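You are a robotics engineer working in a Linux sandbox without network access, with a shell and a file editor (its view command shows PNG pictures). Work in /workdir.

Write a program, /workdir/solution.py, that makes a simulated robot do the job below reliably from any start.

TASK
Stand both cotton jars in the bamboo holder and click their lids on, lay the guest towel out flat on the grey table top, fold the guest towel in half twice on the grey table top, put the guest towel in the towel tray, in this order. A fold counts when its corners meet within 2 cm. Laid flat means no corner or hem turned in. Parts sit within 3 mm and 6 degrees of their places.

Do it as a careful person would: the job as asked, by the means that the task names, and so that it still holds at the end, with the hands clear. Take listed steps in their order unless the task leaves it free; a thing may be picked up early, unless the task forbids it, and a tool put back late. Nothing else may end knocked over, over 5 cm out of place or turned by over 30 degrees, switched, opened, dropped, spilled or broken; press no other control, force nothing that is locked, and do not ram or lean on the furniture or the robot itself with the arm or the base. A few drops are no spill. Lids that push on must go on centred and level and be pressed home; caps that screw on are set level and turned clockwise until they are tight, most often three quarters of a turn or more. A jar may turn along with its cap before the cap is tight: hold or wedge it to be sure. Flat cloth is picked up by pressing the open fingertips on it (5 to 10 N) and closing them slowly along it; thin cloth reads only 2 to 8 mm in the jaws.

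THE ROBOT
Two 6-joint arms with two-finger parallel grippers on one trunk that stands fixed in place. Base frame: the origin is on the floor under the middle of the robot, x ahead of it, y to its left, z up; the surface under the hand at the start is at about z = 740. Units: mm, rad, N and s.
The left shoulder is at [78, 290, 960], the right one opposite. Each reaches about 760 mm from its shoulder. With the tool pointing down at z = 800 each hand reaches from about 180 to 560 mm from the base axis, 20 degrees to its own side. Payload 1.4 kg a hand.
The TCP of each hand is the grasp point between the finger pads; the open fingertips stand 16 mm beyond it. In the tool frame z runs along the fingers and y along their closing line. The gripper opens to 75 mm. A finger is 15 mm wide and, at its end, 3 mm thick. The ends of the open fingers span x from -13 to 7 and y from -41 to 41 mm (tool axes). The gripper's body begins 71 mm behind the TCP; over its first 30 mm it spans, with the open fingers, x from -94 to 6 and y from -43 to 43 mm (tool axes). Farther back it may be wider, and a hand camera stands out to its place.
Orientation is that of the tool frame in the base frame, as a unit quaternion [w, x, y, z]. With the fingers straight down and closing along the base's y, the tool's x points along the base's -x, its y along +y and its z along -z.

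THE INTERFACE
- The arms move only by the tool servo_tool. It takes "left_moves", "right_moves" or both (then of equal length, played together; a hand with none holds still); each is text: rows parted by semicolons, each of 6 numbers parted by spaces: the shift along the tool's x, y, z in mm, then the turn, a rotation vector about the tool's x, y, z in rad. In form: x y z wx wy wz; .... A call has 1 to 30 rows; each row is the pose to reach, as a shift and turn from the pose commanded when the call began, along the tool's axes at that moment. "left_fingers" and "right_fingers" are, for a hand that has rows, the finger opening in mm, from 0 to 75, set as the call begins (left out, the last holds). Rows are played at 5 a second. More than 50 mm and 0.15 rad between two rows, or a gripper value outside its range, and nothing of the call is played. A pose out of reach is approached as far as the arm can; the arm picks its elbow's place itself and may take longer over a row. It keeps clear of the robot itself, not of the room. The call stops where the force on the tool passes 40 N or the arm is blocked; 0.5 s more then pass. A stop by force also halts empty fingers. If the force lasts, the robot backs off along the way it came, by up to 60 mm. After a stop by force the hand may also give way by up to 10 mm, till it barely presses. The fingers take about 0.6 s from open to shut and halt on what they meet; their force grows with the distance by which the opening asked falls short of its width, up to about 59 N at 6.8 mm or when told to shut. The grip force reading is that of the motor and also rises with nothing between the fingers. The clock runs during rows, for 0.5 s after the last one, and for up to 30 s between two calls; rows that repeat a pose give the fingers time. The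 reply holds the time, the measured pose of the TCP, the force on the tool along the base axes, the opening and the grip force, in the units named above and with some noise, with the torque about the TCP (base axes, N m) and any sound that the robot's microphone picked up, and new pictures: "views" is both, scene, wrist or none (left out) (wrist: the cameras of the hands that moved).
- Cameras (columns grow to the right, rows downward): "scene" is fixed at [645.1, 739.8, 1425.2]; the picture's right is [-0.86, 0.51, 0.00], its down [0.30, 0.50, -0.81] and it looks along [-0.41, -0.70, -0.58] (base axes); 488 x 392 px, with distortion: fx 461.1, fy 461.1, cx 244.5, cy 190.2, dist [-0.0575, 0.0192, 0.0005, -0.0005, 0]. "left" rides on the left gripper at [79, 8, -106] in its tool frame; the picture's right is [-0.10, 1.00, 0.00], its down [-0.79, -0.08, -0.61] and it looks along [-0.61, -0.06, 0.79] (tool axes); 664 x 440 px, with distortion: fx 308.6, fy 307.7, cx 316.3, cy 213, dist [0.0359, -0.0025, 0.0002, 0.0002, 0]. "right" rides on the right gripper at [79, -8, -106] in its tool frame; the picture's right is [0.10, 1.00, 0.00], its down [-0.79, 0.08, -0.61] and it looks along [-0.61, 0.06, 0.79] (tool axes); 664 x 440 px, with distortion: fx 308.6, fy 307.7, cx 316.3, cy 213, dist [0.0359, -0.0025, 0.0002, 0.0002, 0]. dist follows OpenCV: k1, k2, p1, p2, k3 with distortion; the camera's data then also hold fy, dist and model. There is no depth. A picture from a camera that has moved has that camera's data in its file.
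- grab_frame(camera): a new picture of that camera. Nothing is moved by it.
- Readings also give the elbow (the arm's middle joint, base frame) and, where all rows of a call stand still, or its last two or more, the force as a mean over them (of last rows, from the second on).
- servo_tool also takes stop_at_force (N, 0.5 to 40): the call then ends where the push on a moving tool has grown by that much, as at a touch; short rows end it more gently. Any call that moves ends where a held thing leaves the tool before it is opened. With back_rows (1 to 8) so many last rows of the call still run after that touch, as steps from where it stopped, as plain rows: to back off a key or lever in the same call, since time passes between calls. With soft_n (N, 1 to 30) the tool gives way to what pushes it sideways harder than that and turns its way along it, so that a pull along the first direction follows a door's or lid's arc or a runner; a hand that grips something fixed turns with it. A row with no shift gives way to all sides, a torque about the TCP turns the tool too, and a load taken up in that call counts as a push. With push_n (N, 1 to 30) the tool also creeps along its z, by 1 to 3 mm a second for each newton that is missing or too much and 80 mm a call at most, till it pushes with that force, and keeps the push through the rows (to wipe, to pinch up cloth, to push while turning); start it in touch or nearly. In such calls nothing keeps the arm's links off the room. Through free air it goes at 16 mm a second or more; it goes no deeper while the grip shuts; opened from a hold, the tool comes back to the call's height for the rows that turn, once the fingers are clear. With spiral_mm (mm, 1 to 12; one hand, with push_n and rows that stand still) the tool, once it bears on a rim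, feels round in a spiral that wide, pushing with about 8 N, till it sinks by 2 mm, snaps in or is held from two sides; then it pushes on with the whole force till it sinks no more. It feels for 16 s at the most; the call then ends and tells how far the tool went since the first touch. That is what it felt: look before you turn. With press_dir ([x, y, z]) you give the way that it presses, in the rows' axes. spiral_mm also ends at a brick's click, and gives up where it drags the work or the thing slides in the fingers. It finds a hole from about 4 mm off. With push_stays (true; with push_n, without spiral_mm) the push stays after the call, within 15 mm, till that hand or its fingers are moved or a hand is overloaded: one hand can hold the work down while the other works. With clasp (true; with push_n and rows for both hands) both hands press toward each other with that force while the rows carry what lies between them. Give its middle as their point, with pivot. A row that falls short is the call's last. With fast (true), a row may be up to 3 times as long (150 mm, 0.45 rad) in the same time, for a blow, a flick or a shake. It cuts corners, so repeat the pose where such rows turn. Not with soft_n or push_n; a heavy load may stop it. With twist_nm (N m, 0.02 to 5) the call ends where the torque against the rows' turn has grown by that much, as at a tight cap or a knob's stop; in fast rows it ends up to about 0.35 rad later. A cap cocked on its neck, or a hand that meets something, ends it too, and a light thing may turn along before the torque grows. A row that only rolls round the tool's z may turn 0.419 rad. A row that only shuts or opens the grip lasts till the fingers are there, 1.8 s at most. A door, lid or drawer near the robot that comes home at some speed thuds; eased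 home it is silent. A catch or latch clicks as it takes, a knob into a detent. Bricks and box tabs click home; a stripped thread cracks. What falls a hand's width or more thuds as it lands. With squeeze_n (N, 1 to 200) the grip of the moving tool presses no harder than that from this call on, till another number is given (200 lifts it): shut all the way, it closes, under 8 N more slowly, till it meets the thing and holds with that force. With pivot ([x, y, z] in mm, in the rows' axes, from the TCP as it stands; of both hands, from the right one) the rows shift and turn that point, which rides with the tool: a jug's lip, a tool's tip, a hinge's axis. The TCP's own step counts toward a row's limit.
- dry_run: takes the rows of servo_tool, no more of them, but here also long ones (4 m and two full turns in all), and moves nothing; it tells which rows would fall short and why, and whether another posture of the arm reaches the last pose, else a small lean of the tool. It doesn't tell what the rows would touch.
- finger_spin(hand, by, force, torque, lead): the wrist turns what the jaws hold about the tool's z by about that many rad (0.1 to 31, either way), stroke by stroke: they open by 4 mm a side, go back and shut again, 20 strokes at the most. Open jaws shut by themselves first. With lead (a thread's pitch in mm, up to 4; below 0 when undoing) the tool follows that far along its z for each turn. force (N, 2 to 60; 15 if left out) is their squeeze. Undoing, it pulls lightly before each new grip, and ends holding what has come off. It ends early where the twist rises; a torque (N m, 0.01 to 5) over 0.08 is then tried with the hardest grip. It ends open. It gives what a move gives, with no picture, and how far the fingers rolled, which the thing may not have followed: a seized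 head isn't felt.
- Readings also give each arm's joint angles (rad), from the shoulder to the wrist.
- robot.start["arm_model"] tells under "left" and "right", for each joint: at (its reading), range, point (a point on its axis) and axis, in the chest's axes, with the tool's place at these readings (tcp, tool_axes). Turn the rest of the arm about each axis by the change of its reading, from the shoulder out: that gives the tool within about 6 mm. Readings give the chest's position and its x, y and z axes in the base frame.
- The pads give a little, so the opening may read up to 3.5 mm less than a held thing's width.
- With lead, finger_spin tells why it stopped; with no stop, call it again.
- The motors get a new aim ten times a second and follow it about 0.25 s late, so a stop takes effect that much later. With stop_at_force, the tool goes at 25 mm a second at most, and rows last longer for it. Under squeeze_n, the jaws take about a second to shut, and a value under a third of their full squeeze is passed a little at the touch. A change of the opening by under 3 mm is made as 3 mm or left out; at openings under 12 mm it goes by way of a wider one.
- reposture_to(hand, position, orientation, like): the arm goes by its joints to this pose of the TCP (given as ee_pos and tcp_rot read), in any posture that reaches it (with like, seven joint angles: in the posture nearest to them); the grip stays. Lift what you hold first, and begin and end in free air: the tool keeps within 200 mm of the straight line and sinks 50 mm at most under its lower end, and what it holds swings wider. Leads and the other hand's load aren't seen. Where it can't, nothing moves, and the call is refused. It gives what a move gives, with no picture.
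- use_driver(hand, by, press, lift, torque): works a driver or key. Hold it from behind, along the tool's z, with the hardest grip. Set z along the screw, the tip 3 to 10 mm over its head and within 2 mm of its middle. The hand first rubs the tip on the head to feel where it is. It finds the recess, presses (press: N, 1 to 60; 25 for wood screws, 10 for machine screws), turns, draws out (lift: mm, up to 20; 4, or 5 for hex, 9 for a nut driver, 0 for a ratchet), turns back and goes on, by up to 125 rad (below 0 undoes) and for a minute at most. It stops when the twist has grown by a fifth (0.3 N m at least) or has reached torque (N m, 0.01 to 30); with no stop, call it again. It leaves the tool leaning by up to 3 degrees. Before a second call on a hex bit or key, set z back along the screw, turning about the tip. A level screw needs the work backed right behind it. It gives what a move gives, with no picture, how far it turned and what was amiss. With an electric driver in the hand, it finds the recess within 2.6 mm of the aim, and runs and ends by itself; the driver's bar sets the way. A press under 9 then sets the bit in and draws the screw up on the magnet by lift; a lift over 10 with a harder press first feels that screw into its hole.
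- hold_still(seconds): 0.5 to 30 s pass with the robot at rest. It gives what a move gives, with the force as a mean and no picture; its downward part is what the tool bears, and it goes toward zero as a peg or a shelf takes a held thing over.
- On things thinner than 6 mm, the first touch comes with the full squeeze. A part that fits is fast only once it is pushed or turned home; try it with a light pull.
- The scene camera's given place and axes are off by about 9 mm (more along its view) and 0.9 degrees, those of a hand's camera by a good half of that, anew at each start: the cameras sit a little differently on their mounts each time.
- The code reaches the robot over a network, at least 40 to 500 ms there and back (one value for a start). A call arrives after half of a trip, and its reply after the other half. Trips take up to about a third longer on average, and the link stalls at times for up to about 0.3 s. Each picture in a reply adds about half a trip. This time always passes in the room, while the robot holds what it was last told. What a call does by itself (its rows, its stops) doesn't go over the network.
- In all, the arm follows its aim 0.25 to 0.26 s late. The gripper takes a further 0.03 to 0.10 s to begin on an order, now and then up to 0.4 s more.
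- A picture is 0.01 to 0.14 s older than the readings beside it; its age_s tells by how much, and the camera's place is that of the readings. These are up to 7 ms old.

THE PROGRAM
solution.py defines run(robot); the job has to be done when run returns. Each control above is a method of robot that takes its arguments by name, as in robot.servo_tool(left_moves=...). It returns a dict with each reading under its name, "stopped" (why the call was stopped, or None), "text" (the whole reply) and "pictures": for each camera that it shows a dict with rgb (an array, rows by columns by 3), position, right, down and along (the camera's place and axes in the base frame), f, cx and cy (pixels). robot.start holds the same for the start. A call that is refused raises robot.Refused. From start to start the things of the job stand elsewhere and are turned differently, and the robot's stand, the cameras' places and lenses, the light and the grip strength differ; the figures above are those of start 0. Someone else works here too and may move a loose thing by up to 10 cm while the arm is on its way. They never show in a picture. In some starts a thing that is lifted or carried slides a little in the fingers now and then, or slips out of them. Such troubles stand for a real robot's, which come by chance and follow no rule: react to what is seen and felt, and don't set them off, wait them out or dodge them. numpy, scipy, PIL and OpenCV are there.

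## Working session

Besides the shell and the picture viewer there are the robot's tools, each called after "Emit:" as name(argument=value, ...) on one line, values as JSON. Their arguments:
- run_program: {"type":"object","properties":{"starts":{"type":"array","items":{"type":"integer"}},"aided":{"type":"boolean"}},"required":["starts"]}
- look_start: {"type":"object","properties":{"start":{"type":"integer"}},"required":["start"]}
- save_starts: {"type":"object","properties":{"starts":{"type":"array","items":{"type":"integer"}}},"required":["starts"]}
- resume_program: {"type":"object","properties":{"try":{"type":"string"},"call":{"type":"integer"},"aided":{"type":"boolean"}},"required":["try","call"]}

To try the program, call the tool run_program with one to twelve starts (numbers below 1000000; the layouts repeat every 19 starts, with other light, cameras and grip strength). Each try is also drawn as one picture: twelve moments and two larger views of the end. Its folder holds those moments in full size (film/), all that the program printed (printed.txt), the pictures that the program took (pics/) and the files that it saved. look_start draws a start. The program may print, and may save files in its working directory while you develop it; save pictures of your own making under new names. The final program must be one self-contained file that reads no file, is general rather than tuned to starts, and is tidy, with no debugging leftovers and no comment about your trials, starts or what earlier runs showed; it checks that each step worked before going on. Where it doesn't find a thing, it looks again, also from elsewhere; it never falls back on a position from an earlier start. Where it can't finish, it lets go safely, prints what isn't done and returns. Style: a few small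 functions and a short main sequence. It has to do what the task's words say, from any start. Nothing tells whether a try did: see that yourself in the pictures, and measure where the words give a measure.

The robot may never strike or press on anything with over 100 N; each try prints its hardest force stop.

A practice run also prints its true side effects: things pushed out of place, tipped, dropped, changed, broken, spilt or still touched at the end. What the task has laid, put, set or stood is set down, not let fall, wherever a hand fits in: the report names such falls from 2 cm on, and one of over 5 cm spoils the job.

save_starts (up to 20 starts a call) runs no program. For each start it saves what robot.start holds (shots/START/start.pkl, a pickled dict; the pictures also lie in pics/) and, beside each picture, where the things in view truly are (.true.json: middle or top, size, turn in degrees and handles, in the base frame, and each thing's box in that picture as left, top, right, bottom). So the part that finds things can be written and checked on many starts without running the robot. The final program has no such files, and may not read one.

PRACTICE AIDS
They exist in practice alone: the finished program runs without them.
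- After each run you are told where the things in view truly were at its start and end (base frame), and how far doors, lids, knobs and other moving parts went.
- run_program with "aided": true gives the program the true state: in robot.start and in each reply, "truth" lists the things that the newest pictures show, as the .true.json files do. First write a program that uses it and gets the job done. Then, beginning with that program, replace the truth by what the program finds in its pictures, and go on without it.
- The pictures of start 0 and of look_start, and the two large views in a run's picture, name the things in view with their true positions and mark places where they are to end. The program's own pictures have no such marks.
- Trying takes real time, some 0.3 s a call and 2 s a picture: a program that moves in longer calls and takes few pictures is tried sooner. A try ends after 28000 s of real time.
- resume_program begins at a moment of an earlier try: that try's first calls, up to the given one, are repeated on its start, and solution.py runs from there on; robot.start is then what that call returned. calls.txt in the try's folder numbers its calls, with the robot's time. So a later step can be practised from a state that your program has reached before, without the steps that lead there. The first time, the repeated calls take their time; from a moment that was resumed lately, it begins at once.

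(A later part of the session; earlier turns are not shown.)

View /workdir/runs/116_start174/film.png

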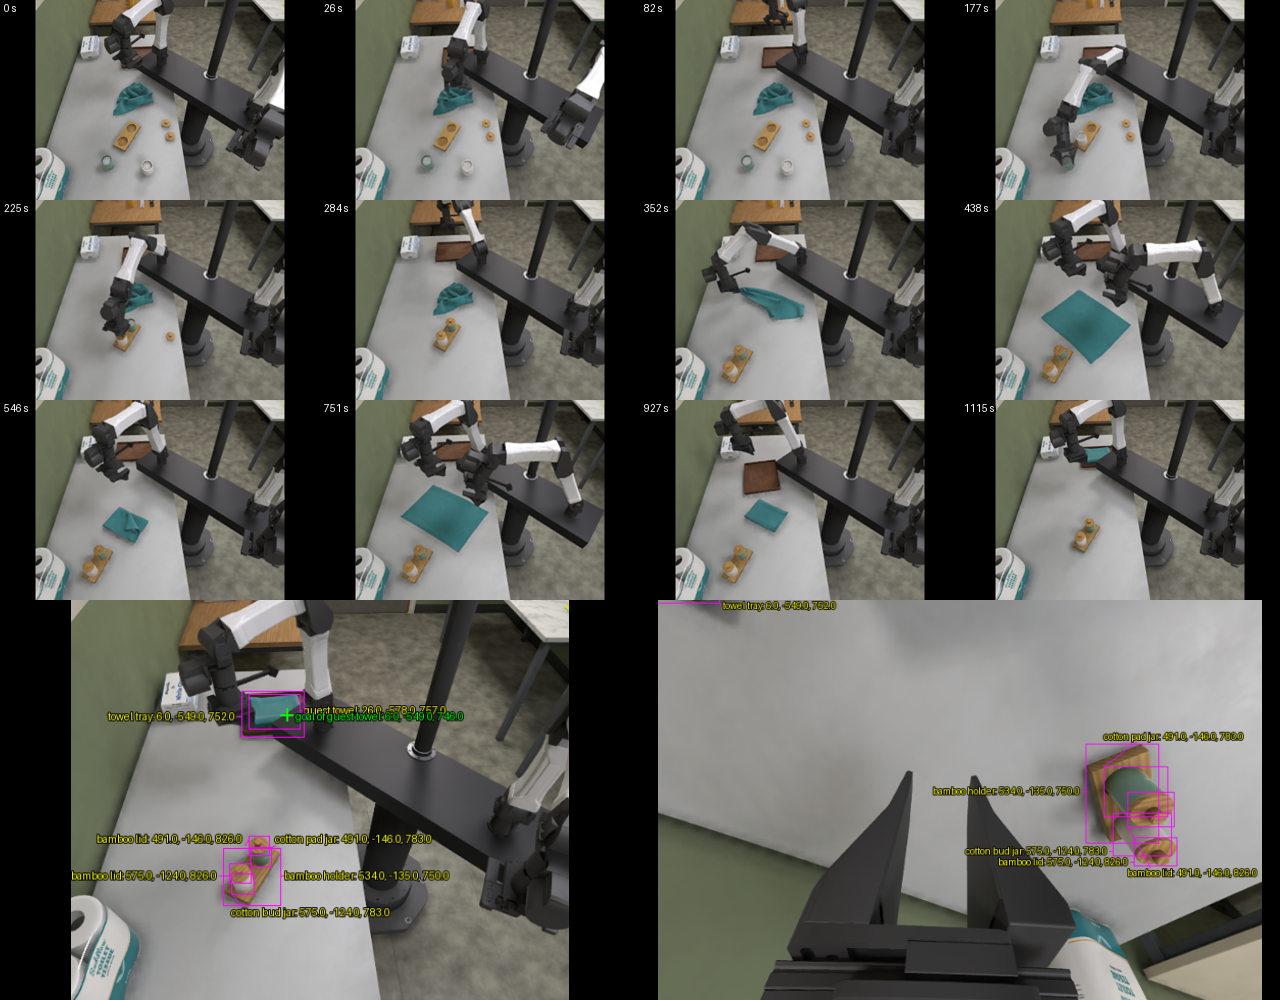

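```bash
cd /workdir; python3 - <<'E'
import cv2,glob,numpy as np
I=[]
for d in sorted(glob.glob('/workdir/runs/116_*')):
    im=cv2.imread(sorted(glob.glob(d+'/film/*'))[-1]); im=cv2.resize(im,(420,338)); cv2.putText(im,d[-3:],(4,18),0,0.6,(0,255,255),2); I.append(im)
cv2.imwrite('/workdir/tmp/v.png',np.vstack([np.hstack(I[k:k+4]) for k in (0,4,8)]))
E
grep -c "" solution.py; grep -n "DBG\|pickle\|open(\|runs/\|start1" solution.py | head; cmp solution.py runs/116_start184/solution.py && echo "solution.py is the one that was run"
```

```text
2509
solution.py is the one that was run
```

View /workdir/tmp/v.png

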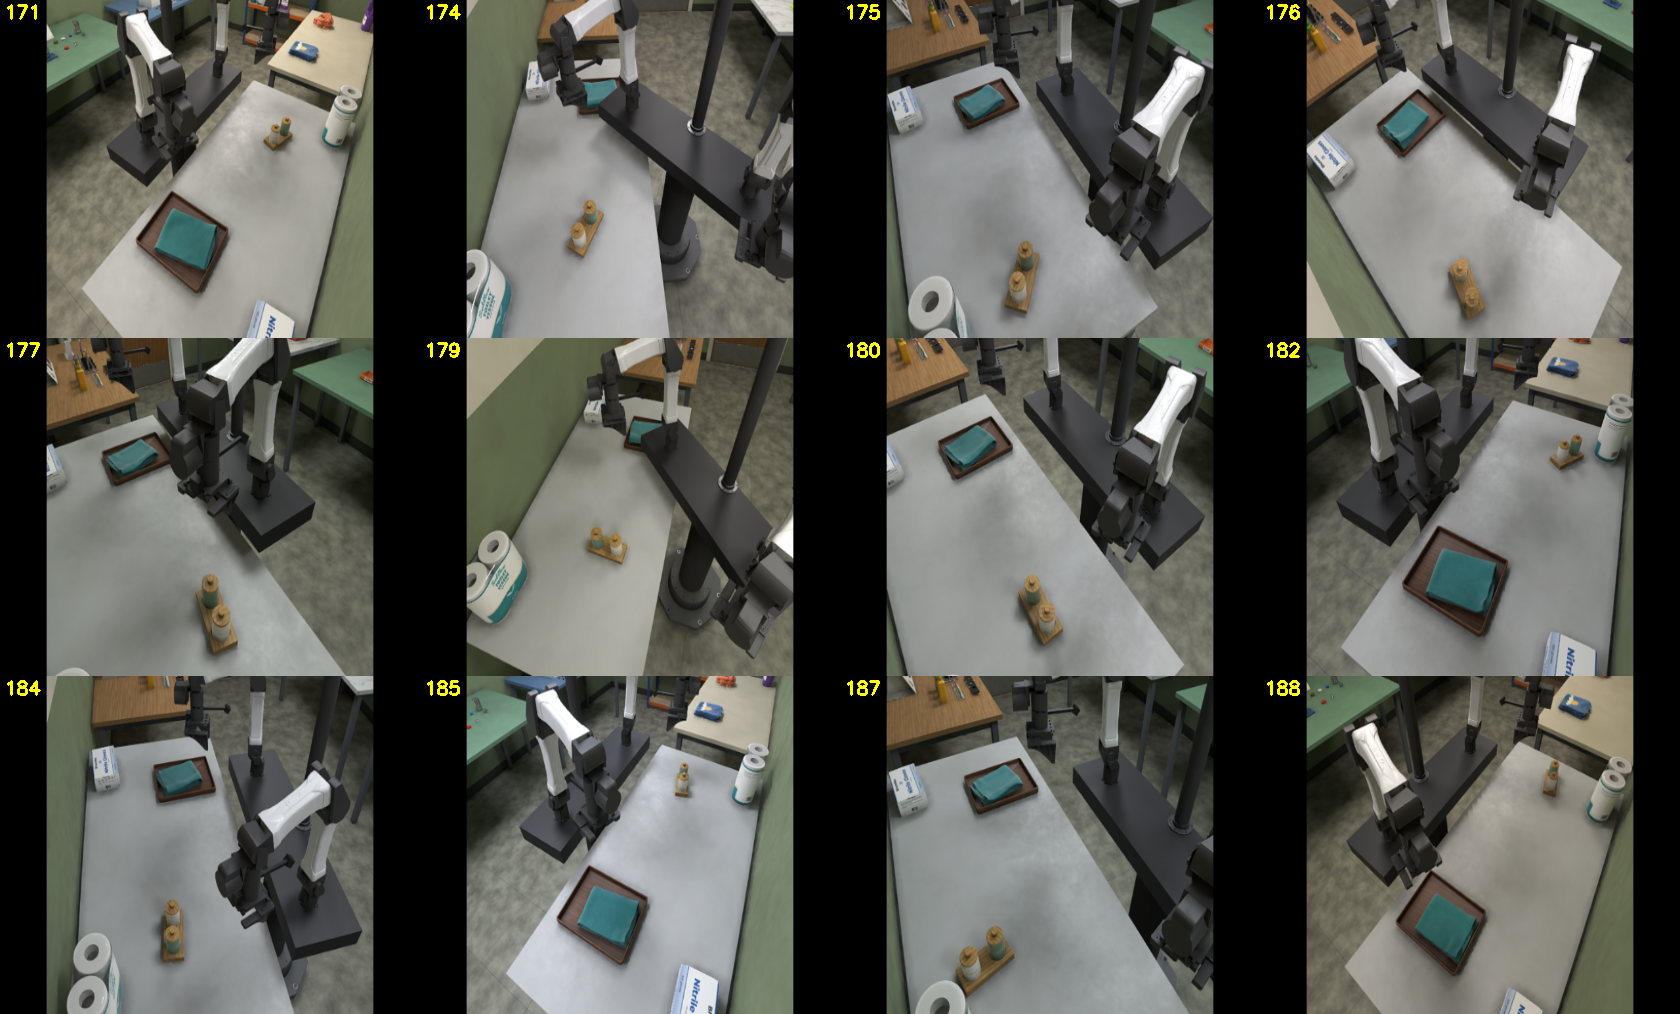

